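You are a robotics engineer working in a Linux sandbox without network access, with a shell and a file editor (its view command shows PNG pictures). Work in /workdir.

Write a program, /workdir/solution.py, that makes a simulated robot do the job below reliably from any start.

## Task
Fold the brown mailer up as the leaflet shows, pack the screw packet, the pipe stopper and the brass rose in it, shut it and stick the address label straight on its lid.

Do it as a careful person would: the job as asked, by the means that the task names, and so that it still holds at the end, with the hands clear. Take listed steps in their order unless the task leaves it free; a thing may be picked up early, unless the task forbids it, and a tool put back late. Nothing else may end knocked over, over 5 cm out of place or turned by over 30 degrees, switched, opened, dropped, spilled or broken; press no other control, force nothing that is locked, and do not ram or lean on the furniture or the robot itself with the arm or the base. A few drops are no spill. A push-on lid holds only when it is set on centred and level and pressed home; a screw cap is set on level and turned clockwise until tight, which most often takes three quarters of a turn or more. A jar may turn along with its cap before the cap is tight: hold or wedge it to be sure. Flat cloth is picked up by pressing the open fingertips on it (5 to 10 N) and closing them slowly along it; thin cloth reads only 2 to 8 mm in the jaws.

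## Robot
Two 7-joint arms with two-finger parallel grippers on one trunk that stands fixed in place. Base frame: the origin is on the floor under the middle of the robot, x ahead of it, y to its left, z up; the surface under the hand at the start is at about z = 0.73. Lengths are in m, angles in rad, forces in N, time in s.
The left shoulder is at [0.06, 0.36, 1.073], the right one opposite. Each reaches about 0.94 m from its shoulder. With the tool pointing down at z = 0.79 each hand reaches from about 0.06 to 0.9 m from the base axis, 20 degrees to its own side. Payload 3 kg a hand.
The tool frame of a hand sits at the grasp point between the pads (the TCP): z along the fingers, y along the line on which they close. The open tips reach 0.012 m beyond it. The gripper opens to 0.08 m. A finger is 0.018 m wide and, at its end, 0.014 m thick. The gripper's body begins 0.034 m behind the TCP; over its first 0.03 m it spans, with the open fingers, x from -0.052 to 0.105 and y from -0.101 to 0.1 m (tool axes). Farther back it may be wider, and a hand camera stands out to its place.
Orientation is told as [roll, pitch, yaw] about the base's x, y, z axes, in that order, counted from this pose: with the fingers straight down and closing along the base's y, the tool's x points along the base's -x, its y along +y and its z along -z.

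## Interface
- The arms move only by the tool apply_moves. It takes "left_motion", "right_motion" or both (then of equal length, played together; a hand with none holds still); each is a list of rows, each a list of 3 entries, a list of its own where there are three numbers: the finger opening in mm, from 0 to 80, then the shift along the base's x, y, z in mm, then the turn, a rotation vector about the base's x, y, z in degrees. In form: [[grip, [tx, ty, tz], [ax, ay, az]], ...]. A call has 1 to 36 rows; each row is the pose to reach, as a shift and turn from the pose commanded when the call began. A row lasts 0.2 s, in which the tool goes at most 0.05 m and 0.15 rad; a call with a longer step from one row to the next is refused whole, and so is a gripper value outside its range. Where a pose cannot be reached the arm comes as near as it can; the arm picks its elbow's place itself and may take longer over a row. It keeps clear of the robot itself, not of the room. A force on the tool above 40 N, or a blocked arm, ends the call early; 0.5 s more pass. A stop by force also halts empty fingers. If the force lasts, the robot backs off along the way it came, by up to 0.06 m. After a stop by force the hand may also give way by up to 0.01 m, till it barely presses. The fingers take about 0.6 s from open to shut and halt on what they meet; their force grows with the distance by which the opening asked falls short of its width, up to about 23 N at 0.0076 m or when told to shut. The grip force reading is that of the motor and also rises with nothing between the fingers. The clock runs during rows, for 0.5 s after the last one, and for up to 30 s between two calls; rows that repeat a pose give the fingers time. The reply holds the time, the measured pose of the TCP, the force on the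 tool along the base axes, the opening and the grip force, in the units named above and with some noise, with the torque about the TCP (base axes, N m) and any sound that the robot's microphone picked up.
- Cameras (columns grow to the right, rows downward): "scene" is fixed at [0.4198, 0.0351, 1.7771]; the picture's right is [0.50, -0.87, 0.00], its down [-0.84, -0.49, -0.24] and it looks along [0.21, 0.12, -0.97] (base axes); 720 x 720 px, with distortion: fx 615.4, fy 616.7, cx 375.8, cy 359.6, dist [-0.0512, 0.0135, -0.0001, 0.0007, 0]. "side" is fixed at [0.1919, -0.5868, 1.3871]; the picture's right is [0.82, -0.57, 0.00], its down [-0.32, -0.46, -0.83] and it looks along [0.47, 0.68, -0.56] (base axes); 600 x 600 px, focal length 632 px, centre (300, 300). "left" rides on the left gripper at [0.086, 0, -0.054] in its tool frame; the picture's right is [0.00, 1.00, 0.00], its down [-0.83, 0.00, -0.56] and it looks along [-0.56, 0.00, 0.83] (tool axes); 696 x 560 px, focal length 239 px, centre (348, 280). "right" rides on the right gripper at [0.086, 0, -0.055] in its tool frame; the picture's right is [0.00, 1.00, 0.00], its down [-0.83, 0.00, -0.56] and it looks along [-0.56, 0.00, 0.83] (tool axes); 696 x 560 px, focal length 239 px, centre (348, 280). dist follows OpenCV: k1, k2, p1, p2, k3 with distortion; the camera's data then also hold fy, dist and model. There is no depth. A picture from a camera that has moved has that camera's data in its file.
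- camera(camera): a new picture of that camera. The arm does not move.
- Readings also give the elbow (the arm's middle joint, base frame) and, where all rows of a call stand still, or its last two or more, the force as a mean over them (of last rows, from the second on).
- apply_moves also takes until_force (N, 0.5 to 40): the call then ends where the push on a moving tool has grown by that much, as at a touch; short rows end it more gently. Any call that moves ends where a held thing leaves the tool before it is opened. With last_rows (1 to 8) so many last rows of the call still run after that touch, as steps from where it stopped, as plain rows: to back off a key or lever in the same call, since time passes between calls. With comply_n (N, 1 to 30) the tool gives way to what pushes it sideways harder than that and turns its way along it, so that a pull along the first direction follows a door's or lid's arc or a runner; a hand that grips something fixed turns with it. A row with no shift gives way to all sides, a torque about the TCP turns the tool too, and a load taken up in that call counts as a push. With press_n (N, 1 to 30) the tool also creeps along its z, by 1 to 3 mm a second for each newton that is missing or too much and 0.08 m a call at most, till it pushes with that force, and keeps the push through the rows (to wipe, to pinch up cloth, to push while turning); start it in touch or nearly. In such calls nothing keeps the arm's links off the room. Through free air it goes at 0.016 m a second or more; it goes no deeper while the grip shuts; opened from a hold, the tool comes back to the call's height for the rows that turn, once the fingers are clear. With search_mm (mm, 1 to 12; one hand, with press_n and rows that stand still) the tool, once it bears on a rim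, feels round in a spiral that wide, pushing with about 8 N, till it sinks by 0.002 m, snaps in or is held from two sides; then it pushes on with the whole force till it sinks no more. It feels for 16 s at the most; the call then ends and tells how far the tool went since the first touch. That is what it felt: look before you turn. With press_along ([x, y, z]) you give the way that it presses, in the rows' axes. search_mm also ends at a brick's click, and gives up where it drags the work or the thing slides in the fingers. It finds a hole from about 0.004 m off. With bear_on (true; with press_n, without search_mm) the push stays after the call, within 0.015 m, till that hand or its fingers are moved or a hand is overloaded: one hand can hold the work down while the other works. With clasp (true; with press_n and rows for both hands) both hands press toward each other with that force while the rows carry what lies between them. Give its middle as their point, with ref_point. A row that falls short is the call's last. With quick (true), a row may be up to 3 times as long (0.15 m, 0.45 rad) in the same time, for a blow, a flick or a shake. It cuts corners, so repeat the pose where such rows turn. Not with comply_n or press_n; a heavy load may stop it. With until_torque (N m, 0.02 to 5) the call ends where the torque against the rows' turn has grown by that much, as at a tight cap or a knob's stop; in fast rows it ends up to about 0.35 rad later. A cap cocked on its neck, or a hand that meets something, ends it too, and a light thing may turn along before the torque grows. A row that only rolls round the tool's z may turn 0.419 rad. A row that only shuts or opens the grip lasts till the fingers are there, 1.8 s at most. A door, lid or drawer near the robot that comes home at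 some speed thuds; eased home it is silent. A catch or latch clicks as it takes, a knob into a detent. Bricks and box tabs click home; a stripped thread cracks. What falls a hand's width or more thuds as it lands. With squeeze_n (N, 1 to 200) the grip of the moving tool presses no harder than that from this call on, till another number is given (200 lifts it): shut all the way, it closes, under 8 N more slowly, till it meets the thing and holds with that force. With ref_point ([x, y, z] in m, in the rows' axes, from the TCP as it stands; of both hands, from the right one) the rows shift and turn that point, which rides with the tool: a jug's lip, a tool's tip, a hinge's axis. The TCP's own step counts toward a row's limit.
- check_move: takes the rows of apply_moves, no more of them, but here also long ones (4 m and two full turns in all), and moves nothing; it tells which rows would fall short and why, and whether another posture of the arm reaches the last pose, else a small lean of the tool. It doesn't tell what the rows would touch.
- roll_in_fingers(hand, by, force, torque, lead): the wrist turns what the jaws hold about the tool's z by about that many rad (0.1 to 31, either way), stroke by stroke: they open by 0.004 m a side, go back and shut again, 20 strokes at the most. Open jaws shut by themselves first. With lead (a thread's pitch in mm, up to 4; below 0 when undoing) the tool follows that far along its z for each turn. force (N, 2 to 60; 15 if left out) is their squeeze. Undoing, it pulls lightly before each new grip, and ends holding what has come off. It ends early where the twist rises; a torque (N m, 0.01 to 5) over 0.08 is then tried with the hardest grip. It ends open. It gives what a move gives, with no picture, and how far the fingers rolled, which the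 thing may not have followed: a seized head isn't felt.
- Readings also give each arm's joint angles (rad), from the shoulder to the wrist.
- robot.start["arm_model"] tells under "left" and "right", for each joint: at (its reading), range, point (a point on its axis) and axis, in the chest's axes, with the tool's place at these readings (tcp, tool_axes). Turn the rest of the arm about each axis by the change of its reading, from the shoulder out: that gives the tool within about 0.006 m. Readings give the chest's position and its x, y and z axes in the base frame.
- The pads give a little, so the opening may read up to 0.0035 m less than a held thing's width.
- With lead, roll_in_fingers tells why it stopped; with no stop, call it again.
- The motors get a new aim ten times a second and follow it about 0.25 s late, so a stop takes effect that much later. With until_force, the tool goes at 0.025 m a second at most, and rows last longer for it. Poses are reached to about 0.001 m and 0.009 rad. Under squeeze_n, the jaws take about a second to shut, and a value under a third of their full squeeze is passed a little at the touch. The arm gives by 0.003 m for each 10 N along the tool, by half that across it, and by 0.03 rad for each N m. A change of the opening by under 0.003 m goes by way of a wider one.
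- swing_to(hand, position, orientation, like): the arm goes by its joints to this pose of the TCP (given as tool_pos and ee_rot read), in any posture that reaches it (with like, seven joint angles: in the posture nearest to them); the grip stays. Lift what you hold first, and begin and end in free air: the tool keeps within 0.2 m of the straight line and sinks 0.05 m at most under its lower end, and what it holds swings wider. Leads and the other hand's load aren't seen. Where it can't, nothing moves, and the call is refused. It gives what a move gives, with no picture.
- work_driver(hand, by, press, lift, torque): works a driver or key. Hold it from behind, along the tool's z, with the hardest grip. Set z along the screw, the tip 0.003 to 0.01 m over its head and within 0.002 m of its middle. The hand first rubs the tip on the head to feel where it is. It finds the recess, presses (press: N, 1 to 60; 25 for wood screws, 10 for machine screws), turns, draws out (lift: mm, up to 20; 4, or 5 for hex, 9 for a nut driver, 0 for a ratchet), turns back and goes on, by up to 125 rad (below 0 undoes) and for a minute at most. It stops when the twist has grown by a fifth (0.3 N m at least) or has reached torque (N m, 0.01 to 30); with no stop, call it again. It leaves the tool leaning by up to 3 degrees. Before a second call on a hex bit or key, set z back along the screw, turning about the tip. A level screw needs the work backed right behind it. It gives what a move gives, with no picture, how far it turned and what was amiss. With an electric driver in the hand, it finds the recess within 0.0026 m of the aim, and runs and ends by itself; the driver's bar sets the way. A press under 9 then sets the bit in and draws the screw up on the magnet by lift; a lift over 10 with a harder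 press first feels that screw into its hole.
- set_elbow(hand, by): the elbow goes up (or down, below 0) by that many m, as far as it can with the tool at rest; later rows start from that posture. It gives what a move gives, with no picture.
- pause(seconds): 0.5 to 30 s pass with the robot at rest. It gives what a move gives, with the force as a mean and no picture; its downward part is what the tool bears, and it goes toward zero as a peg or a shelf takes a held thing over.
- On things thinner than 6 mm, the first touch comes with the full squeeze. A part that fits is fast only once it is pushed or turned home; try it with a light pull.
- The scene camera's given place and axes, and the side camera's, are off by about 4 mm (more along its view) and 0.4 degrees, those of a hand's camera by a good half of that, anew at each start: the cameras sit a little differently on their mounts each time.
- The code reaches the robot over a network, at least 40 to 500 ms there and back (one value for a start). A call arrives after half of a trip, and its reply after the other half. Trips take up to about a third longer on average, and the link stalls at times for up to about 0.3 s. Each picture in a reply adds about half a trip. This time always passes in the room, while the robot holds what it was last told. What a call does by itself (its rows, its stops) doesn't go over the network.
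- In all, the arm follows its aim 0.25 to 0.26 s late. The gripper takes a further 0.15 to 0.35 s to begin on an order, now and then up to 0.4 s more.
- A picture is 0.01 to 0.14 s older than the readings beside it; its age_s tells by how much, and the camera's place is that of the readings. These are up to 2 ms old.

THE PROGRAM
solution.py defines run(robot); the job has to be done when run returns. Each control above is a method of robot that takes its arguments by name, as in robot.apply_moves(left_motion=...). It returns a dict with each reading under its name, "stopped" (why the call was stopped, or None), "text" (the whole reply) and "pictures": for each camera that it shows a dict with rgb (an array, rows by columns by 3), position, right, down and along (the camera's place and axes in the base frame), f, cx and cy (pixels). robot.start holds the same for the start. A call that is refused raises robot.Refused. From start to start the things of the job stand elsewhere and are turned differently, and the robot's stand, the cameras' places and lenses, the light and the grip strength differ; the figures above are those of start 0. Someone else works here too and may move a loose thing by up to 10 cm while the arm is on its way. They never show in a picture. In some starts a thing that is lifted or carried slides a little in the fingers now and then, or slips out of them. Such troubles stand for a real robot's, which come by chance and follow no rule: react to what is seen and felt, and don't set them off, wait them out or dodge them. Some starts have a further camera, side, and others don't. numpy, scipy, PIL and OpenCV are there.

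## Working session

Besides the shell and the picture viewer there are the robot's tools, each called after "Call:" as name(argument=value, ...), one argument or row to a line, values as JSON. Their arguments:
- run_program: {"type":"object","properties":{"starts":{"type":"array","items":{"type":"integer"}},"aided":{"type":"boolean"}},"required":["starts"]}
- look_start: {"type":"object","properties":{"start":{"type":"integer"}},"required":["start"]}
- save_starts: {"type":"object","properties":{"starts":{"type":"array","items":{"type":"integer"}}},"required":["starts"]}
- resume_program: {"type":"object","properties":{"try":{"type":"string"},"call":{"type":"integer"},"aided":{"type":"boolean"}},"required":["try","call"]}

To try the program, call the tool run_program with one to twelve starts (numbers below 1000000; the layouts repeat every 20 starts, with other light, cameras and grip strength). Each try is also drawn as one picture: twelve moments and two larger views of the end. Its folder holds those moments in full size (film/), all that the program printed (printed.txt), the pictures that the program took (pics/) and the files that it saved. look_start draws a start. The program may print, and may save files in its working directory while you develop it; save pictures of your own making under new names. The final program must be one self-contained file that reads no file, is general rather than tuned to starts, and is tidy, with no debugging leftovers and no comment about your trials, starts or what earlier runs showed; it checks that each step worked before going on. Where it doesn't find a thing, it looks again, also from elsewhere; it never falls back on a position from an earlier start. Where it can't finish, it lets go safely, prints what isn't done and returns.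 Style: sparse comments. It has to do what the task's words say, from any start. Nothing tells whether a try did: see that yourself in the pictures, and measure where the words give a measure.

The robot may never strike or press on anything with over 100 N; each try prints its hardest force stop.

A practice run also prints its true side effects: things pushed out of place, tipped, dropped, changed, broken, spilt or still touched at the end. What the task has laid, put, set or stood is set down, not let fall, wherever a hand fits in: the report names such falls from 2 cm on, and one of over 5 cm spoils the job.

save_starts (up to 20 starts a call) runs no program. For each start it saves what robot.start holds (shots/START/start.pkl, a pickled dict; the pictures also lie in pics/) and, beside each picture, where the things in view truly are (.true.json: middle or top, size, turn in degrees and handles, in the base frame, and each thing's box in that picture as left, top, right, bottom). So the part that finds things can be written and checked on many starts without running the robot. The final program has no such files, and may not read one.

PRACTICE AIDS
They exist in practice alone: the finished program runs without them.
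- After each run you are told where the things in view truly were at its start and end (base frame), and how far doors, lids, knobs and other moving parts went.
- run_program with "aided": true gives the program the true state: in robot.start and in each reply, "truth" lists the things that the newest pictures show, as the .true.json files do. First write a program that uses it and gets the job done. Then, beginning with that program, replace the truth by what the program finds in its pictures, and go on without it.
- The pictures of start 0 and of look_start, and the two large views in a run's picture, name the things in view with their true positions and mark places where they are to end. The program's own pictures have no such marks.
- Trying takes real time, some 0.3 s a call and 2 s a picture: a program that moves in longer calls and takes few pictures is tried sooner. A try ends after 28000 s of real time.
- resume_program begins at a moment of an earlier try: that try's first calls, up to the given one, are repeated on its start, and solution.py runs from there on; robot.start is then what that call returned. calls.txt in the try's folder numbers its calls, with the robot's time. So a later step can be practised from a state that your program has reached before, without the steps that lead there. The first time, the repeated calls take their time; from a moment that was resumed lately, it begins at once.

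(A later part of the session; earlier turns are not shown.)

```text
truly, at the start (base frame, m): brown mailer middle [0.488, -0.14, 0.743], turned -90.0 degrees; screw packet middle [0.428, 0.178, 0.75], turned -120.0 degrees; brown mailer inside top [0.492, -0.14, 0.745], turned -90.0 degrees; pipe stopper middle [0.688, 0.087, 0.75], turned 113.0 degrees; brass rose middle [0.419, 0.105, 0.75], turned 163.0 degrees; address label middle [0.543, -0.44, 0.817], turned -90.0 degrees; brown mailer right back ear middle [0.568, -0.247, 0.743], turned to 0.0 degrees (shut 90.0, open 0.0); brown mailer right wall top middle [0.488, -0.291, 0.743], turned to -0.0 degrees (shut 90.0, open 0.0); brown mailer right inner wall middle [0.488, -0.323, 0.743], turned to -0.0 degrees (shut 90.0, open 0.0); label feeder middle [0.604, -0.44, 0.779], turned -90.0 degrees; brown mailer right outer wall middle [0.488, -0.258, 0.743], turned to 0.0 degrees (shut 90.0, open 0.0); brown mailer right lid wing middle [0.649, -0.238, 0.743], turned to 0.0 degrees (shut 90.0, open 0.0); brown mailer right front ear middle [0.408, -0.247, 0.743], turned to -0.0 degrees (shut 90.0, open 0.0); brown mailer back wall middle [0.569, -0.14, 0.743], turned to -0.0 degrees (shut 90.0, open 0.0); teal job board middle [0.563, -0.14, 0.736], turned -90.0 degrees; brown mailer lid middle [0.648, -0.14, 0.743], turned to -0.0 degrees (shut 90.0, open 0.0)
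truly, at the end (base frame, m): brown mailer middle [0.53, -0.166, 0.744], turned -78.0 degrees; screw packet middle [0.428, 0.178, 0.75], turned -120.0 degrees; brown mailer inside top [0.534, -0.165, 0.745], turned -78.0 degrees; pipe stopper middle [0.688, 0.087, 0.75], turned 112.0 degrees; brass rose middle [0.419, 0.105, 0.75], turned 163.0 degrees; address label middle [0.553, -0.435, 0.817], turned -96.0 degrees; brown mailer left lid wing middle [0.567, -0.057, 0.852], turned to 0.8 degrees (shut 90.0, open 0.0); brown mailer right lid wing middle [0.609, -0.25, 0.852], turned to 0.0 degrees (shut 90.0, open 0.0); label feeder middle [0.614, -0.441, 0.779], turned -96.0 degrees; brown mailer left inner wall middle [0.492, 0.013, 0.746], turned to -1.0 degrees (shut 90.0, open 0.0); brown mailer right inner wall middle [0.569, -0.345, 0.744], turned to 0.4 degrees (shut 90.0, open 0.0); brown mailer left back ear middle [0.563, -0.049, 0.771], turned to -1.4 degrees (shut 90.0, open 0.0); brown mailer right back ear middle [0.608, -0.259, 0.771], turned to -1.4 degrees (shut 90.0, open 0.0); brown mailer right wall top middle [0.562, -0.313, 0.744], turned to 0.3 degrees (shut 90.0, open 0.0); brown mailer left wall top middle [0.499, -0.018, 0.744], turned to 5.3 degrees (shut 90.0, open 0.0); brown mailer right front ear middle [0.498, -0.283, 0.771], turned to -6.1 degrees (shut 90.0, open 0.0)
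truly, parts that move: brown mailer right back ear turns from 90 (shut) to 0 (open) degrees: 0 at the start, -11.5 to 0 on the way, -1.4 at the end; brown mailer right wall top turns from 90 (shut) to 0 (open) degrees: -0 at the start, -0 to 1.1 on the way, 0.3 at the end; brown mailer right inner wall turns from 90 (shut) to 0 (open) degrees: -0 at the start, -0 to 1.2 on the way, 0.4 at the end; brown mailer right outer wall turns from 90 (shut) to 0 (open) degrees: 0 at the start, 0 to 2.8 on the way, 0 at the end; brown mailer right lid wing turns from 90 (shut) to 0 (open) degrees: 0 at the start, 0 to 0.1 on the way, 0 at the end; brown mailer right front ear turns from 90 (shut) to 0 (open) degrees: -0 at the start, -20.2 to -0 on the way, -6.1 at the end; brown mailer back wall turns from 90 (shut) to 0 (open) degrees: -0 at the start, -0.1 to 142.8 on the way, 81.9 at the end; brown mailer lid turns from 90 (shut) to 0 (open) degrees: -0 at the start, -0.1 to 22.2 on the way, 8.7 at the end
  start0 t0 c0 d[488,-140] y0
  swing left
  swing right
  look1 t10 c0 d[0,0] y0
crease_front t10
  look2 t17 c0 d[0,0] y0
  look3 t39 c0 d[1,0] y0
crease_front t39
  look4 t46 c0 fw=36 d[0,-1] y0
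  look5 t61 c0 d[1,0] y0
raise_walls t61
  look6 t72 c0 d[0,0] y0
  look7 t101 c0 d[-2,1] y0
  look8 t161 c0 rfe=-3 d[2,-1] y0
raise_walls t161
  look9 t171 c0 bw=66 l=22 tf=34 d[-16,-38] y7
trying again: the mailer has moved
  look10 t186 c0 lfe=-3 d[4,8] y7
raise_walls t186
  ! raise_walls:361 stopped in row 19 (right hand): the force on the tool passed its limit at 43 N (the readings are from after the stop); the commanded pose is now the measured one [[-34, -24, 37]]
trying again: stopped in row 19 (right hand): the force on the tool passed its limit at 43 N (the readings are from after the stop); the commanded pose is now the measured one
  look11 t236 c0 lwt=9 d[52,0] y12
raise_walls t236
  look12 t283 c0 lwt=6 d[0,-1] y12
raise_walls t283
  look13 t333 c0 d[1,0] y12
stopped (it did not work); not done: raise the front and back walls; push the mailer back; fold in the left ears; fold in the right ears; roll in the left side; roll in the right side; push the mailer back; pack the brass rose; pack the pipe stopper; pack the screw packet; fold the left lid wing; fold the right lid wing; shut the lid; stick on the label
```

```bash
cd /workdir; ls; ls dev; wc -l dev/*.py; cat dev/arms.py
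```

```text
__pycache__
dev
pics
runs
shots
solution.py
start0
a.png
arms.py
b.png
base.py
base_old.py
clear.py
dbg.py
e1.py
e2.py
e3.py
exp074.py
fake.py
geo.py
hh.py
ik.py
lib2.py
m0.png
m1.png
mk.sh
model.py
mont.py
old
ortho.py
p.sh
s1.py
s2.py
shim.py
steps.py
summ.py
swivel.py
x_grasp.py
x_label.py
x_pry.py
   218 dev/arms.py
   149 dev/base.py
   106 dev/base_old.py
    12 dev/clear.py
    39 dev/dbg.py
    21 dev/e1.py
    21 dev/e2.py
    15 dev/e3.py
   514 dev/exp074.py
    66 dev/fake.py
    14 dev/geo.py
     7 dev/hh.py
    27 dev/ik.py
    27 dev/lib2.py
    72 dev/model.py
    13 dev/mont.py
    23 dev/ortho.py
   184 dev/s1.py
   142 dev/s2.py
    80 dev/shim.py
   568 dev/steps.py
    10 dev/summ.py
    17 dev/swivel.py
    13 dev/x_grasp.py
    22 dev/x_label.py
    44 dev/x_pry.py
  2424 total
"""Folds the mailer, packs it, shuts it and labels it.

Places are in mm in the mailer's frame: u toward the lid, v to the left, z up from the board.
"""
import math
import re

import cv2
import numpy as np
from scipy.optimize import least_squares
from scipy.spatial.transform import Rotation as Rot

X, Y, Z = np.eye(3)
DOWN = np.diag([-1.0, 1.0, -1.0])
BOARD_TOP = 742.0
TIP = 12.0
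REACH = 772.0
ELBOW_OUT = [-1.2, 1.05, 1.4, 2.4, -1.3, 1.15, -0.4]
HANDS = ("left", "right")
SIDE = {"left": 1, "right": -1}
OTHER = {"left": "right", "right": "left"}


class Trouble(Exception):
    """An attempt went wrong."""


def V(*a):
    return np.array(a, float)


def cs(deg):
    return math.cos(math.radians(deg)), math.sin(math.radians(deg))


def rot(axis, deg):
    return cv2.Rodrigues(axis * math.radians(deg))[0]


# ---------------------------------------------------------------- arms

def ori(yaw=0, du=0, dv=0):
    """A hand's attitude: its yaw, and the wrist's lean toward +u and +v."""
    return V(yaw, du, dv)


def out(h, lean=0, du=0):
    """Jaws closing along u, camera on the outside."""
    return ori(-90 * SIDE[h], du, lean * SIDE[h])


def tilted(yaw, lean):
    """Turned by yaw, with the wrist leaning toward the camera's side."""
    a = Rot.from_matrix(rot(Z, yaw) @ rot(Y, -lean)).as_euler("XYZ", degrees=True)
    return ori(a[2] - 360 * round((a[2] - yaw) / 360), a[1], -a[0])


def mat(o):
    return Rot.from_euler("XYZ", [-o[2], o[1], o[0]], degrees=True).as_matrix() @ DOWN


class Arms:
    """Moves the fingertips in the mailer's frame."""

    def __init__(self, robot):
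        self.robot, self.last = robot, robot.start
        self.O, self.F = Z * BOARD_TOP, np.eye(3)
        self.aim, self.grip, self.clicks = {}, {}, 0
        for h in HANDS:
            self.aim[h] = self.measured(h)
            self.grip[h] = min(80.0, self.width(h))

    def frame(self, x, y, yaw):
        self.O, self.F = V(x, y, BOARD_TOP), rot(Z, yaw)

    def measured(self, h):
        R = Rot.from_euler("xyz", self.last[h + "_ee_rot"]).as_matrix() @ DOWN
        return 1000 * np.array(self.last[h + "_tool_pos"]), R

    def local(self, h, p, R):
        a = Rot.from_matrix(self.F.T @ R @ DOWN).as_euler("XYZ", degrees=True)
        yaw = a[2] - 360 * round((a[2] + 70 * SIDE[h]) / 360)
        return self.F.T @ (p + R[:, 2] * TIP - self.O), ori(yaw, a[1], -a[0])

    def at(self, h):
        return self.local(h, *self.measured(h))[0]

    def cmd(self, h):
        return self.local(h, *self.aim[h])[0]

    def axis(self, h):
        return self.F.T @ self.aim[h][1][:, 2]

    def stretch(self, h, p):
        """The level distance of a place from the hand's shoulder."""
        return np.linalg.norm((self.O + self.F @ p - V(60, 360 * SIDE[h], 0))[:2])

    def force(self, h):
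        return self.F.T @ np.array(self.last[h + "_contact_force"])

    def width(self, h):
        return 1000 * self.last[h + "_gripper_width"]

    def call(self, control, **args):
        try:
            reply = getattr(self.robot, control)(**args)
        except self.robot.Refused as refusal:
            raise Trouble(str(refusal))
        self.clicks += "click" in reply["text"]
        return reply

    def sync(self, h):
        """Takes the aim from the readings, allowing for the arm's give."""
        p, R = self.measured(h)
        f, z = np.array(self.last[h + "_contact_force"]), R[:, 2]
        if Rot.from_matrix(R @ self.aim[h][1].T).magnitude() < 0.04:
            R = self.aim[h][1]
        self.aim[h] = p - 0.15 * (f + z * (f @ z)), R

    def elbow_out(self, h):
        """Swings the elbow to the side, which keeps the wrist away from its singular pose."""
        p, R = self.aim[h]
        self.last = self.call("swing_to", hand=h, position=(p / 1000).tolist(), like=ELBOW_OUT,
                              orientation=Rot.from_matrix(R @ DOWN).as_euler("xyz").tolist())

    def rows(self, ways, step, turn):
        """Cuts waypoints (place[, attitude[, opening]]; None keeps a value) into rows."""
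        now = {h: (*self.local(h, *self.aim[h]), self.grip[h]) for h in ways}
        rows = {h: [] for h in ways}
        for k in range(max(map(len, ways.values()))):
            to, n = {}, 1
            for h, way in ways.items():
                w = way[k] if k < len(way) else ()
                w = (w if isinstance(w, tuple) else (w,)) + (None,) * 3
                to[h] = [a if b is None else b for a, b in zip(now[h], w)]
                far, angle = (np.linalg.norm(to[h][i] - now[h][i]) for i in (0, 1))
                n = max(n, math.ceil(max(far / step, angle / turn) - 1e-6))
            for h in ways:
                for t in np.arange(1, n + 1) / n:
                    p, o = (a + (b - a) * t for a, b in zip(now[h][:2], to[h]))
                    R = self.F @ mat(o)
                    rows[h].append((self.O + self.F @ p - R[:, 2] * TIP, R, to[h][2]))
            now = to
        return rows

    def go(self, ways, step=40, turn=7.5, hold=0, carry=False, **how):
        """Plays waypoints for one hand or both, and raises Trouble where they are cut short."""
        rows = self.rows({h: w if isinstance(w, list) else [w] for h, w in ways.items()}, step, turn)
        rows = {h: r + [r[-1]] * hold for h, r in rows.items()}
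        if "press_along" in how:
            how["press_along"] = (self.F @ how["press_along"]).tolist()
        for _ in range(20):
            motion, idle = {}, {h: self.cmd(h) for h in HANDS if h not in rows}
            for h, r in rows.items():
                p0, R0 = self.aim[h]
                motion[h + "_motion"] = [
                    [float(g), (p - p0).tolist(), Rot.from_matrix(R @ R0.T).as_rotvec(degrees=True).tolist()]
                    for p, R, g in r[:36]]
            self.last = self.call("apply_moves", **motion, **how)
            stop = self.last["stopped"] or ""
            row = re.search(r"in row (\d+)", stop)
            done = min(max(int(row[1]), 1) if row else 36, len(r))
            for h, r in rows.items():
                self.aim[h], self.grip[h] = r[done - 1][:2], r[done - 1][2]
            for h in HANDS if stop else rows if "press_n" in how else ():
                self.sync(h)
            if "held thing" in stop and not carry:
                # Card that snaps between the jaws reads as a lost hold, and the other hand stops pushing.
                if idle:
                    self.go(idle, step=2.5)
                done -= 1
            elif stop or any(np.linalg.norm(self.measured(h)[0] - self.aim[h][0]) > 22 for h in rows):
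                raise Trouble(stop or "a pose was out of reach")
            if done == len(r):
                return
            rows = {h: r[done:] for h, r in rows.items()}
        raise Trouble("a move kept being cut short")


def ease(p, o=None, g=None, heights=(22, 12, 6, 3, 1, 0)):
    return [(p + Z * z, o, g) for z in heights]


def bear_down(A, h, push):
    A.go({h: A.cmd(h) + (A.force(h) - push) * V(0.25, 0.25, 0.36)}, step=2, hold=1)


def hold_down(A, h, spot, o, g=76, push=27):
    """Pins flat card to the board with the open fingertips."""
    A.go({h: ease(V(*spot, 2), o, g, (31, 18, 11, 8, 6.5, 5, 3.5, 2, 1, 0))}, hold=1)
    bear_down(A, h, Z * push)


def lift_off(A, h):
    return [A.at(h) + Z * 3, A.at(h) + Z * 25]


def park(A):
    """Takes both hands to where their cameras see the mailer from its sides."""
    A.go({h: [V(*A.cmd(h)[:2], max(130, A.cmd(h)[2])), (V(20, 200 * SIDE[h], 150), out(h), 80)] for h in HANDS}, hold=1)
    for h in HANDS:
        if A.last[h + "_elbow"][2] > 1.31:
            A.elbow_out(h)


def back_out(A):
    """Lets go and draws both hands clear of the mailer, wherever they are."""
    for h in HANDS:
        try:
            A.sync(h)
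            p = A.at(h) - A.axis(h) * 2
            g = min(80, A.width(h) + 14)
            A.go({h: [(p, None, g)] * 3 + [p - A.axis(h) * 45]}, step=15, squeeze_n=200)
            p = A.cmd(h)
            A.go({h: [V(p[0], p[1], 230 if p[0] > -30 and abs(p[1]) < 190 else 140)]}, step=25)
            A.go({h: (V(20, 200 * SIDE[h], A.cmd(h)[2]), out(h))}, step=25)
        except Trouble:
            pass
```

```bash
cd /workdir; cat dev/steps.py
```

```text
# ---------------------------------------------------------------- folding

class Flap:
    """A panel that a closed, upright finger turns from outside its free edge."""

    def __init__(self, hinge, outward, length, half):
        self.H, self.n, self.L, self.half = V(*hinge, 0), V(*outward, 0), length, half
        self.edge = self.H + self.n * (length + half)

    def tip(self, angle, lap=12):
        c, s = cs(angle)
        if angle <= 90:
            return self.H + self.n * (self.L * c + 1.5 * s + self.half) + Z * (1.5 + self.L * s - lap)
        r = self.L - 12
        return self.H + self.n * (r * c + 1.5 * s + self.half) + Z * (1.5 + r * s - 1.5 * c)


def seat(A, h):
    """Brings the fingertips to about 1 mm over the board, without touching it."""
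    for _ in range(6):
        z = A.at(h)[2]
        if z < 1.55:
            return
        A.go({h: A.cmd(h) - Z * min(0.7, (z - 1.15) * 0.6)}, step=0.35, hold=1)


def pry(A, h, f):
    """Lifts a flat panel by friction on its edge, so that it springs back with a gap under it."""
    A.go({h: ease(f.edge + f.n * 2.5 + Z * 1.8, g=0)}, hold=1)
    seat(A, h)
    A.go({h: [A.cmd(h)] * 5}, press_n=3, press_along=-f.n)
    seat(A, h)
    p = A.cmd(h)
    arc = [p + f.L * (f.n * (c - 1) + Z * s) for c, s in map(cs, (6, 16, 28, 40))]
    A.go({h: [p] * 7 + arc}, press_n=10, press_along=-f.n)


def stand_up(A, h, f, angle, lap=10):
    """Turns a panel from this angle to about 60 degrees."""
    p = f.edge + f.n * 4
    if angle < 8:
        pry(A, h, f)
    A.go({h: [p + Z * 35] + ease(p + Z * 2.4, g=0, heights=(18, 8, 4, 1.5, 0))}, step=20, hold=1)
    first = math.degrees(math.asin((lap + 2) / f.L))
    A.go({h: [p + Z * 2.4 - f.n * 4] * 5 + [f.tip(a, lap) for a in np.arange(first, 58, 3)]}, press_n=5, press_along=-f.n)


def raise_flap(A, M, name, f, o, spot, to):
    h, k = "right", "left"
    A.go({h: (f.edge + f.n * 3 + Z * 90, o, 0), k: (V(*spot, 90), out(k, 17), 76)})
    hold_down(A, k, spot, out(k, 17))
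    M.look(h)
    if np.linalg.norm(A.at(k)[:2] - spot) > 8:
        raise Trouble("the mailer has moved")
    stand_up(A, h, f, M.angle[name])
    A.go({h: [f.tip(a) for a in range(65, to + 1, 5)]}, step=6, hold=1)
    A.go({h: [f.tip(a) for a in range(to - 10, 40, -15)] + [f.tip(30) + f.n * 6 + Z * 60]}, step=15)
    A.go({k: lift_off(A, k)})


def crease_front(A, M):
    raise_flap(A, M, "front wall", Flap((-51.4, -28), (-1, 0), 59, 14), out("right"), (58, 50), 80)


def slide(A, du):
    """Shifts the mailer along u, by pushing its front wall from inside or outside."""
    h = "right"
    p, run_up = (V(-46.5, 0, 7), 12) if du < 0 else (V(-62, 0, 22), -22)
    A.go({h: [(V(-45, -120, 130), ori(0), 76), p + V(run_up, 0, 70)] + ease(p + X * run_up)})
    A.go({h: p + X * du}, step=8, hold=1)
    A.go({h: [p + X * (du + run_up), p + V(du + run_up, 0, 90), V(p[0] + du + run_up, -170, 120)]})


def too_far(A):
    return next(du for du in range(200) if A.stretch("right", V(274 - du, -46, 0)) < REACH)


def draw_near(A, M):
    slide(A, -min(too_far(A) + 2, 92))


def too_near(A, M):
    """How far the mailer should go back: onto the board, and when its sides are in, away from the robot."""
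    return max(-115 - M.on_board(V(0, 0, 0))[0], 450 - A.O[0] if len(M.locked) == 2 else 0)


def push_back(A, M):
    slide(A, too_near(A, M))


def crease_tuck(A, M):
    """Stands the tuck flap up as a handle for the back wall."""
    A.go({"right": (V(260, -120, 130), ori(0))})
    raise_flap(A, M, "tuck flap", Flap((210, -44), (1, 0), 52.5, 9), ori(0), (86, 62), 115)


def on_wall(end, angle, r, lean):
    """A finger on the outside of the front (-1) or back (1) wall, r from its crease."""
    c, s = cs(angle)
    u, z = 51.4 + r * c + 1.5 * s + 9 * cs(lean)[0], 1.5 + r * s - 1.5 * c - 9 * cs(lean)[1]
    return V(end * u, -26, z), ori(0, end * lean), 0


def lift_back(A, h):
    """Pulls lid and back wall up by the tuck flap, taut, so that only the back crease bends."""
    def pose(a):
        c, s = cs(a)
        p = V(51.4 + (158.6 + min(1, a / 20)) * c, -26, 1.5 + 159.6 * s) + V(-cs(a / 8)[1], 0, cs(a / 8)[0]) * 14
        return p, out(h, 8, -a / 8)

    A.go({h: [(V(213, -26, 90), out(h, 8), 78)] + ease(V(213, -26, 15.5)) + [(*pose(0), 40), (None, None, 0)]}, hold=4)
    A.go({h: [pose(a) for a in (*range(4, 101, 4), 100, 100, *range(92, 55, -9))] + [(None, None, 80)]}, hold=3)
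    A.go({h: A.cmd(h) + Z * 40})


def raise_walls(A, M):
    """Bends front and back wall so far over that they spring back to upright."""
    h, k = "right", "left"
    if M.angle["back wall"] < 25 and M.angle["tuck flap"] < 50:
        crease_tuck(A, M)
        park(A)
        M.look(*HANDS, turned=["tuck flap"])
    A.go({k: (V(3, 172, 90), out(k, 15), 70)})
    hold_down(A, k, (3, 172), out(k, 15), 70, 25)
    if M.angle["back wall"] < 25:
        lift_back(A, h)
    else:
        A.go({h: V(205, -200, 185)})
    if M.angle["back wall"] < 74:
        f = Flap((51.4, -26), (1, 0), 158.6, 9)
        A.go({h: [(V(205, -26, 185), ori(0), 0), V(205, -26, 95)]})
        A.go({h: [f.tip(a, 16) for a in range(42, 91, 4)]
              + [on_wall(1, 90 + 35 * t, 142 - 22 * t, 30 * t) for t in np.linspace(0, 1, 8)]}, step=15, hold=1)
        A.go({h: on_wall(1, 130, 44, 30)}, step=8, hold=1)
        A.go({h: [on_wall(1, a, 44, 30) for a in (140, 147, 152)]}, step=2, hold=2)
        back = (135, 48, 30), (125, 120, 30), (100, 140, 10), (70, 150, 0)
        A.go({h: [on_wall(1, *w) for w in back] + [V(130, -26, 200)]}, step=15)
    if M.angle["front wall"] < 74:
        f = Flap((-51.4, -26), (-1, 0), 59, 9)
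        A.go({h: [V(*A.cmd(h)[:2], 205), (V(-35, -26, 205), ori(0), 0), V(-120, -26, 110), V(-120, -26, 25)]})
        A.go({h: [f.tip(a) for a in range(30, 91, 5)] + [on_wall(-1, a, 46, (a - 90) / 5) for a in range(100, 141, 10)]},
             step=10, hold=1)
        A.go({h: [on_wall(-1, a, 46, 10) for a in (147, 153)]}, step=2, hold=2)
        A.go({h: [f.tip(a) for a in (140, 120, 100, 80)] + [(V(-90, -26, 130), ori(0))]}, step=15)
    A.go({k: lift_off(A, k), h: [A.cmd(h), V(A.cmd(h)[0], -190, A.cmd(h)[2])]})


# For the front (-1) and back (1) ear: its angle, and the hand's yaw, two leans and height at that angle.
EAR_WAY = {-1: ((0, 45, 75, 110), (-45, -45, -30, 0), (-7, -6, -5, -7), (6, 14, 8, 0), (10, 12, 26, 26)),
           1: ((0, 40, 80, 120), (-90, -70, -35, 0), (0, -6, -9, -13), (26, 26, 18, 3), (13, 14, 25, 28))}


def on_ear(s, end, angle, gap=0):
    """A finger low on the ear's outside; at the back it is one of the open jaws, to stay under the wing."""
    c, n = cs(angle)
    along, inward = V(-end * n, s * c, 0), V(-end * c, -s * n, 0)
    yaw, du, dv, z = (np.interp(angle, EAR_WAY[end][0], k) for k in EAR_WAY[end][1:])
    o = ori(yaw * s, du, dv * s)
    x, y = mat(o).T[:2]
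    g, half, r = 0, 14, 37
    if end > 0:
        g, half, r = 80 if angle < 8 else 66 if angle < 22 else 52, 7, np.interp(angle, (0, 60), (46, 37))
    corner = 9 * x * math.tanh(5 * x @ inward) + half * y * math.tanh(5 * y @ inward)
    off = 1.5 + gap + 9 * abs(x @ inward) + half * abs(y @ inward)
    p = V(end * 53, 85 * s, z) + (r - corner @ along) * along - off * inward
    return p - y * s * (g / 2 + 7) * (end > 0), o, g


def fold_ear(A, h, end):
    s = SIDE[h]
    p, o, g = on_ear(s, end, 0, 8)
    if end > 0:
        A.go({h: [(V(10, 180 * s, 110), o, g), p + V(-16, 45 * s, 60), p + V(-16, 17 * s, 2), p + V(0, 13 * s, 0), p]})
    else:
        A.go({h: [(p + V(25, 35 * s, 65), o * V(1, 0, 1), g), p + V(-3, 28 * s, 15), (p, o)]})
    A.go({h: [on_ear(s, end, a) for a in range(0, 101, 5)]}, step=10, hold=1)
    A.go({h: [on_ear(s, end, a) for a in range(105, 161, 5)]}, step=10, hold=1)
    A.go({h: [on_ear(s, end, a) for a in range(145, 89, -15)] + [V(-5, 95 * s, 85), (V(0, 125 * s, 90), ori(-30 * s))]}, step=20)


def square_walls(A, h):
    """Pushes back and front wall upright again."""
    s = SIDE[h]
    A.go({h: [(V(10, 170 * s, 150), out(h, 22), 78), V(75, 160 * s, 125), V(75, 112 * s, 115), V(6, 112 * s, 115)]},
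         step=15, hold=1)
    A.go({h: [V(30, 112 * s, 115), V(30, 160 * s, 130), (V(-30, 140 * s, 100), out(h, 10), 0), V(-100, 70 * s, 80),
              V(-100, 60 * s, 42), V(-64, 60 * s, 42)]}, step=15, hold=1)
    A.go({h: [V(-90, 60 * s, 45), V(-90, 70 * s, 80), V(0, 170 * s, 110)]})


def fold_ears(A, M, h):
    k, spot = OTHER[h], (0, -162 * SIDE[h])
    A.go({k: (V(*spot, 130), out(k, 12), 70), h: (V(10, 180 * SIDE[h], 130), out(h), 0)})
    hold_down(A, k, spot, out(k, 12), 70)
    for end, name in ((1, " back ear"), (-1, " front ear")):
        if M.angle[h + name] < EAR_IN:
            fold_ear(A, h, end)
    if h == "right":
        square_walls(A, h)
    A.go({k: lift_off(A, k)})


def crease_inner(A, M, h):
    s = SIDE[h]
    items = [p for p, _ in M.items().values()]
    u = max(range(-38, 39, 4), key=lambda u: min([60] + [np.linalg.norm(p - V(u, 228 * s, 0)) for p in items]) - abs(u + 22) / 50)
    f = Flap((u, 150.6 * s), (0, s), 58.9, 14)
    A.go({h: (f.edge + f.n * 4 + Z * 70, ori(0), 0)})
    stand_up(A, h, f, 0, lap=3)
    over = lambda a, t: f.tip(a) + X * (-10 - u) * min(1, t)
    A.go({h: [over(a, (a - 60) / 45) for a in range(65, 131, 5)]}, step=6, hold=1)
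    A.go({h: [over(a, 1) for a in (110, 90, 70)] + [V(-10, 200 * s, 80), (V(-10, 170 * s, 100), None, 76)]}, step=15, hold=1)


def lift_outer(A, h):
    s = SIDE[h]
    at = lambda a: V(-8, s * (88.2 + 65.5 * cs(a)[0]), 30 + 65 * cs(a)[1])
    A.go({h: [(V(-10, 158 * s, 85), ori(0), 76), at(0) + Y * s * 5, (at(0), None, 30), (None, None, 0)]}, step=15, hold=3)
    A.go({h: [at(a) for a in (*range(5, 86, 5), 85, 85, 75, 65, 55, 45)] + [(None, None, 62)]}, hold=2)
    A.go({h: [A.cmd(h) + Z * 45, (V(-10, 190 * s, 125), None, 76)]}, hold=1)


def roll_in(A, h):
    """The inner finger pushes the outer wall up, till the inner wall drops over the ears between the jaws."""
    s = SIDE[h]

    def jaws(v, z, g, lean=0):
        c, n = cs(lean)
        return V(-10, s * (v - g / 2 * c), z + g / 2 * n), ori(0, -3, s * lean), g

    A.go({h: [jaws(235, 95, 62, 30), jaws(235, 42, 62, 30)]})
    A.go({h: jaws(140, 42, 62, 30)}, step=8, hold=1)
    A.go({h: jaws(91, 42, 62, 30)}, step=5, hold=1)
    A.go({h: [jaws(91, *w) for w in ((38, 62, 21), (32, 56, 15), (28, 50, 10), (25, 43, 5))]}, step=4, hold=1)
    A.go({h: [jaws(91, 24, g) for g in (37, 31, 25, 19)]}, step=4, hold=2)


def lock_side(A, M, h):
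    """Rolls a side over the ears and presses its tab into the slot."""
    s, k = SIDE[h], OTHER[h]
    outer, top, inner = (h + name for name in (" outer wall", " wall top", " inner wall"))
    ready = V(-10, 200 * s, 130), ori(0), 62
    if k in M.locked:
        A.go({h: ready, k: (V(-51.4, -70 * s, 95), out(k, 15, -3), 30)})
        A.go({k: [V(-51.4, -62 * s, 70), V(-51.4, -52 * s, 26), (None, None, 0)]}, step=15, hold=3)
        for _ in range(2):
            bear_down(A, k, Z * 14)
    else:
        A.go({h: ready, k: (V(-5, -168 * s, 130), out(k, 12), 70)})
        hold_down(A, k, (-5, -168 * s), out(k, 12), 70, 25)
    if M.angle[top] + M.angle[inner] < 55:
        crease_inner(A, M, h)
        M.look(h, turned=[inner])
        if M.angle[top] + M.angle[inner] < 55:
            raise Trouble(f"the {inner} stayed down")
    if M.angle[outer] < 25:
        lift_outer(A, h)
        M.look(h, turned=[outer, inner])
        if M.angle[outer] < 25:
            raise Trouble(f"the {outer} stayed down")
    clicks = A.clicks
    if M.angle[outer] < 75:
        roll_in(A, h)
    else:
        A.go({h: [(V(-12, 85 * s, 90), ori(0, -3), 45), V(-12, 85 * s, 24)]}, step=15)
    A.go({h: (V(-12, 85 * s, 24), None, 0)}, hold=3)
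    A.go({h: (V(-5, 85.5 * s, 22), ori(0))}, hold=3, squeeze_n=4)
    if k not in M.locked:
        A.go({k: lift_off(A, k) + [V(0, -180 * s, 110)]})
        square_walls(A, k)
    for _ in range(4):
        if A.force(h)[2] < 23:
            A.go({h: A.cmd(h) - Z * min(5.5, (28 - A.force(h)[2]) * 0.3)}, step=1.5, hold=2)
    A.go({h: A.at(h) + Z}, squeeze_n=200)
    A.go({h: [(None, None, 30)] * 4 + [V(-15, 85 * s, 75), V(0, 170 * s, 110)]})
    if k in M.locked:
        A.go({k: [(A.at(k), None, 30)] * 3 + [V(-51, -70 * s, 95), V(0, -170 * s, 110)]})
    M.heard[h] += 1 + 2 * (A.clicks > clicks)


# ---------------------------------------------------------------- packing

# Width between the jaws, and place in the box.
ITEMS = {"brass rose": (46, (-14, -25)), "pipe stopper": (42, (-14, 26)), "screw packet": (52, (15, 0))}


def room(M, p, yaw, others):
    """How far the hand over p keeps from the box, the leaflet and the other items."""
    R = rot(Z, yaw)
    body = [(x, y) for x in (-25, 25) for y in range(-101, 102, 25)] + [(52, 0), (-75, 0), (-113, 0)]
    body = p + np.c_[body, np.zeros(len(body))] @ R.T
    outside = lambda q, lo, hi: np.linalg.norm(np.maximum(0, np.maximum(lo - q, q - hi))[:, :2], axis=1).min()
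    gaps = [outside(body, V(-62, -130, 0), V(58, 130, 0)), outside(M.on_board(body), V(240, -230, 0), V(900, 230, 0))]
    return min(gaps + [np.linalg.norm(p + R @ Y * y - q) - 42 for q in others for y in (-46, 46)])


def survey_items(A, M):
    for place in (V(40, 260, 170), V(150, 330, 200), V(-40, 200, 220)):
        A.go({"left": (place, tilted(-20, -30), 80)}, hold=1)
        M.look("left")
        yield M.items()


def choose_grip(A, M, name, seen):
    """The hand's yaw and lean, and the width it meets. The packet is gripped short only where nothing else fits."""
    (p, turn), width = seen[name], ITEMS[name][0]
    others = [q for other, (q, _) in seen.items() if other != name]
    if turn is None:
        grips = [(yaw, lean, width) for yaw in range(-190, -9, 10) for lean in (5, 18)]
    else:
        grips = [((turn + 100) % 180 - 190, 18, width), ((turn + 10) % 180 - 190, 18, 34)]

    def merit(grip):
        yaw, lean, w = grip
        strain = max(0, A.stretch("left", p - rot(Z, yaw) @ X * 215 * cs(lean)[1]) - REACH)
        return min(room(M, p, yaw, others), 22) - strain - abs(yaw + 50) / 40 - lean / 4 - 12 * (w < width)

    return max(grips, key=merit)


def pick(A, M, name, seen):
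    h = "left"
    for _ in range(4):
        p = seen[name][0]
        yaw, lean, width = choose_grip(A, M, name, seen)
        o = tilted(yaw, lean)
        # The packet is held off its middle, since it has to go close to the lid.
        q = p - rot(Z, yaw) @ X * 12 * (width > 50) + Z * (2.5 + 9 * cs(lean)[1])
        way = [V(*A.cmd(h)[:2], max(60, A.cmd(h)[2])), (V(q[0], max(q[1], 250), 90), o, 78)]
        A.go({h: way + [q + Z * 60, q + Z * 30]}, hold=1)
        M.shoot(h)
        seen = {**seen, name: M.items().get(name)}
        if seen[name] is None:
            break
        shift = seen[name][0] - p
        if np.linalg.norm(shift) < 8:
            A.go({h: ease(q + shift)}, hold=1)
            if A.force(h)[2] > 6:
                break
            A.go({h: (None, None, 0)})
            if abs(A.width(h) - width + 2) > 6:
                break
            return lean, width
    A.go({h: [(None, None, 78)] * 2 + [A.at(h) + Z * 60]})
    raise Trouble(f"the {name} was not gripped")


def set_down(A, h, p, o):
    A.go({h: [(p + Z * 25, o)] + ease(p + Z)}, hold=1, carry=True)
    A.go({h: [(None, None, 78)] * 3 + [p + Z * 60]})


def pack(A, M, name):
    h = "left"
    seen = next((s for s in survey_items(A, M) if name in s), None)
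    if seen is None:
        raise Trouble(f"the {name} is not to be seen")
    lean, width = pick(A, M, name, seen)
    p, o, spot = A.cmd(h), ori(0, -lean), ITEMS[name][1]
    if width < ITEMS[name][0]:
        A.go({h: [p + Z * 20, V(p[0], 290, 25)]}, step=25, carry=True)
        set_down(A, h, V(110, 290, p[2]), tilted(-135, lean))
        return
    q = V(*spot, 63.5 - 46 * cs(lean)[0] + 17 * cs(lean)[1])
    A.go({h: [p + Z * 28, V(p[0], 250, 32), (V(-20, 250, 35), o)]}, step=35, carry=True)
    try:
        A.go({h: [V(-25, 165, 45), V(-25, 140, 90), V(-25, spot[1], 90), q + V(-5, 0, 45), q + V(-1, 0, 10), q + Z * 3, q]},
             step=30, hold=1, carry=True)
    except Trouble:
        if A.width(h) > width - 8:
            A.go({h: [V(-25, A.at(h)[1], 95), V(-25, 250, 95), V(-25, 250, 40)]}, step=25, carry=True)
            set_down(A, h, V(-25, 250, p[2]), o)
        raise
    if A.width(h) > width - 8:
        M.packed.add(name)
    A.go({h: [(None, None, min(80, A.width(h) + 9))] * 3 + [q + V(-5, 0, 45), V(-25, spot[1], 100), (V(-20, 220, 110), ori(-30))]})


# ---------------------------------------------------------------- shutting

HINGE = V(51.4, 0, 60.4)


def along(angle):
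    return V(-cs(angle)[1], 0, cs(angle)[0])


def across(angle):
    return V(cs(angle)[0], 0, cs(angle)[1])


def on_wing(s, angle, gap=0):
    """The front finger pushes the wing round, then pulls it toward the lid, with the rear finger behind the lid."""
    c, n = cs(angle)
    u, v = 51.4 - 35 * n + (1.5 + gap) * c, 80 + 35 * c + (1.5 + gap) * n
    pad = u + np.interp(angle, (75, 100), (14, 0))
    g = min(64, 53.5 + np.interp(angle, (125, 160), (22, 1)) - pad) if angle > 90 else 60
    return V(pad + g / 2, s * v, 126), ori(-90 * s, 0, s * np.interp(angle, (0, 45, 90, 130), (38, 48, 60, 70))), g


def fold_wing(A, M, h):
    s, k = SIDE[h], OTHER[h]
    A.go({h: (V(30, 180 * s, 165), out(h, 20)), k: (V(-40, -160 * s, 130), ori(30 * s))})
    q = V(-55, -38 * s, 58.5)
    A.go({k: [(q + V(-10, -60 * s, 52), ori(0), 34)] + ease(q, heights=(28, 14, 7, 4, 2.5, 1, 0))}, hold=1)
    bear_down(A, k, Z * 18)
    p, o, g = on_wing(s, 0, 14)
    A.go({h: [(p + V(0, 35 * s, 55), o, g), p]})
    # Backing off halfway lets the lid spring upright, so that the finger keeps its leverage.
    A.go({h: [on_wing(s, a) for a in np.linspace(0, 105, 11)]}, step=10, hold=1)
    A.go({h: [on_wing(s, a) for a in (90, 75, 60, 45)] + [on_wing(s, 35, 6)]
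          + [on_wing(s, a) for a in np.linspace(45, 171, 13)]}, step=10, hold=1)
    A.go({h: [on_wing(s, a) for a in (150, 130, 110, 90)]
          + [on_wing(s, 90)[0] + V(0, 15 * s, 5), (V(40, 150 * s, 165), out(h, 20))]}, step=20)
    A.go({k: lift_off(A, k) + [V(-50, -130 * s, 110)]})


def brace(A, k):
    """Holds the box by the outer edge of a side wall, out of the lid's way."""
    o, q = out(k, 40), V(0, 92 * SIDE[k], 60)
    z = mat(o)[:, 2]
    A.go({k: [(q - z * 70, o, 64)] + [q - z * d for d in (20, 8, 3, 1)] + [q - Z, q - Z * 2]}, hold=1)
    bear_down(A, k, V(0, 3 * SIDE[k], 17))


def shut(A, M):
    """The tuck flap is bent no farther than it must be: its spring against the front wall holds the lid."""
    h, k = "right", "left"
    hinge = HINGE - Y * 8
    brace(A, k)
    if M.angle["lid"] > 12:
        push = [(hinge + along(a) * 140 - X * 12, ori(0), 0) for a in range(70, -41, -10)]
        A.go({h: [(V(-105, -190, 140), ori(0), 0), V(-105, -8, 125)]})
        A.go({h: push + push[-2:-6:-1] + [V(20, -8, 235), V(20, -200, 235)]}, step=15)
        A.go({k: [A.at(k) + V(0, 2, 3), V(0, 150, 120)]})
        return
    lid = M.angle["lid"]
    tip = lambda t: hinge + 99.7 * along(lid) + 52.5 * along(t) + 1.5 * across(t)
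    palm = lambda t: (tip(t) + V(15, 0, -46), out(h), 80)
    finger = lambda t: (tip(t) + X * 32, out(h), 44)
    on_lid = lambda angle, r, lean: (hinge + r * along(angle) + 1.5 * across(angle) - across(lean) * 22, out(h, 0, -lean), 44)

    def astride(angle, tuck, lean):
        return on_lid(angle, 101.6 - 44 * cs(180 - tuck - angle + lean)[0] / cs(tuck)[1], lean)

    A.go({h: [(V(30, -150, 230), out(h), 80), V(48, -8, 230), V(48, -8, 175)]})
    A.go({h: [palm(t) for t in range(20, 87, 6)]}, step=6, hold=1)
    p, o, g = finger(38)
    A.go({h: [palm(t) for t in (70, 55, 40)] + [V(33, -8, 218), (p + Z * 17, o, g), p + Z * 5]}, step=15)
    A.go({h: [finger(t) for t in range(38, 91, 6)] + [astride(a, t, 0) for a, t in ((2, 96), (6, 100), (12, 104), (20, 106))]},
         step=6, hold=1)
    A.go({h: [astride(a, np.interp(a, (25, 50), (106, 111)), max(0, a - 30) * 0.7) for a in range(25, 61, 5)]}, step=6, hold=1)
    A.go({h: [on_lid(a, 64, lean) for a, lean in ((63, 22), (66, 20), (70, 15), (75, 9), (80, 3), (85, -2), (90, -6), (93, -6))]},
         step=5, hold=1)
    A.go({h: [A.cmd(h) + Z * z for z in (-1.5, -3, -3, -3, -1, 1, 3, 6, 10, 20, 60)] + [V(0, -170, 150)]})
    A.go({k: [A.at(k) + V(0, 2, 3), V(0, 150, 120)]})


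# ---------------------------------------------------------------- label

LABEL_PLACE = V(0, -22, 62)


def take_label(A, M):
    """Pinches the middle of the long edge that stands out of the feeder."""
    h = "right"
    found = M.label(75)
    for place in (V(20, -260, 170), V(-30, -300, 200)):
        if found is None:
            A.go({h: place}, hold=1)
            M.shoot(h)
            found = M.label(75)
    for near in (False, True):
        if found is None:
            raise Trouble("the label is not to be seen")
        R = rot(Z, found[1]) @ mat(out(h, 0, -35))
        p, o = found[0] - rot(Z, found[1]) @ V(13, 6, 0), A.local(h, A.O, A.F @ R)[1]
        if not near:
            A.go({h: [(p - R[:, 2] * 50 + Z * 30, o, 30), p - R[:, 2] * 30]}, hold=1)
            M.shoot(h)
            found = M.label(75)
    A.go({h: [(p - R[:, 2] * 30, o), p - R[:, 2] * 8, p]}, hold=1)
    A.go({h: (None, None, 0)}, hold=2, squeeze_n=5)
    A.go({h: [p + Z * 10, p + Z * 45]}, step=20, carry=True)


def stick_label(A, M):
    h, k = "right", "left"
    take_label(A, M)
    grip = LABEL_PLACE + V(0, -6, 0)
    q = grip + V(22 - 35 * cs(45)[1], 0, 35 * cs(45)[0])
    A.go({h: [(q + Z * 30, out(h, 0, -45)), q + Z * 12]}, step=20, hold=1, carry=True)
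    M.shoot(h)
    M.label(None)
    A.go({h: [q + Z * 8, q, grip + V(-7, 0, 19), grip + V(-10, 0, 12.5)]}, step=3, hold=1)
    o = tilted(-112, 44)
    r = LABEL_PLACE + V(22, 27, 0) - mat(o)[:, 0] * 9
    A.go({k: [(r + V(20, 60, 45), o, 0), r + V(3, 8, 12)] + [r + Z * z for z in (5, 2, 0, -2, -4)]}, hold=2)
    A.go({h: [(None, None, 9)] * 3 + [grip + V(-25, 0, 13), grip + V(-45, 0, 23)]}, step=4, squeeze_n=200)
    A.go({h: [V(-60, -60, 120), (V(0, -180, 130), out(h))], k: [r + Z * 5, r + V(0, 5, 20), (V(10, 10, 80), out(k))]})
    for du in (11, -11):
        A.go({k: [LABEL_PLACE + V(du, dv, z) for dv in (31, 15, 0, -15, -31) for z in (5, 0, -4.5, -4.5, 5)]})


# ---------------------------------------------------------------- the job

EAR_IN = 68


def plan(A, M):
    """Each step: what it is, how to do it, the creases that it turns, and whether it is done."""
    least = lambda *names: min(M.angle[n] for n in names)
    walls = ["front wall", "back wall"]
    steps = [("crease the front wall", crease_front, walls[:1], lambda: least("front wall") > 25),
             ("draw the mailer within reach", draw_near, [], lambda: too_far(A) < 6),
             ("raise the front and back walls", raise_walls, walls + ["tuck flap"], lambda: least(*walls) >= 74)]
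    in_place = "push the mailer back", push_back, [], lambda: too_near(A, M) < 20
    steps.append(in_place)
    for h in HANDS:
        ears = [h + " back ear", h + " front ear"]
        steps.append((f"fold in the {h} ears", lambda A, M, h=h: fold_ears(A, M, h), ears, lambda e=ears: least(*e) >= EAR_IN))
    for h in HANDS:
        side = [h + " outer wall", h + " inner wall"]
        steps.append((f"roll in the {h} side", lambda A, M, h=h: lock_side(A, M, h), side, lambda h=h: M.side_holds(h)))
    steps.append(in_place)
    for name in ITEMS:
        steps.append((f"pack the {name}", lambda A, M, n=name: pack(A, M, n), [] if name == "screw packet" else None, lambda n=name: n in M.packed))
    for h in HANDS:
        wing = [h + " lid wing"]
        steps.append((f"fold the {wing[0]}", lambda A, M, h=h: fold_wing(A, M, h), wing, lambda w=wing: least(*w) > 80))
    steps.append(("shut the lid", shut, ["lid", "tuck flap"], lambda: least("lid") > 84))
    steps.append(("stick on the label", stick_label, ["lid"], lambda: M.label(61) is not None))
    return steps


def attempt(A, M, act, turned):
    try:
        act(A, M)
        if turned is None:
            return
        park(A)
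    except Trouble as trouble:
        print("trying again:", trouble)
        back_out(A)
        park(A)
    M.look(*HANDS, turned=turned or [])


def run(robot):
    A = Arms(robot)
    M = Mailer(A)
    steps = plan(A, M)
    try:
        M.find()
        while steps:
            what, act, turned, done = steps[0]
            for _ in range(5):
                if not done():
                    attempt(A, M, act, turned)
            if not done():
                raise Trouble("it did not work")
            steps.pop(0)
        print("done")
    except Trouble as trouble:
        back_out(A)
        print(f"stopped ({trouble}); not done:", "; ".join(step[0] for step in steps))
```

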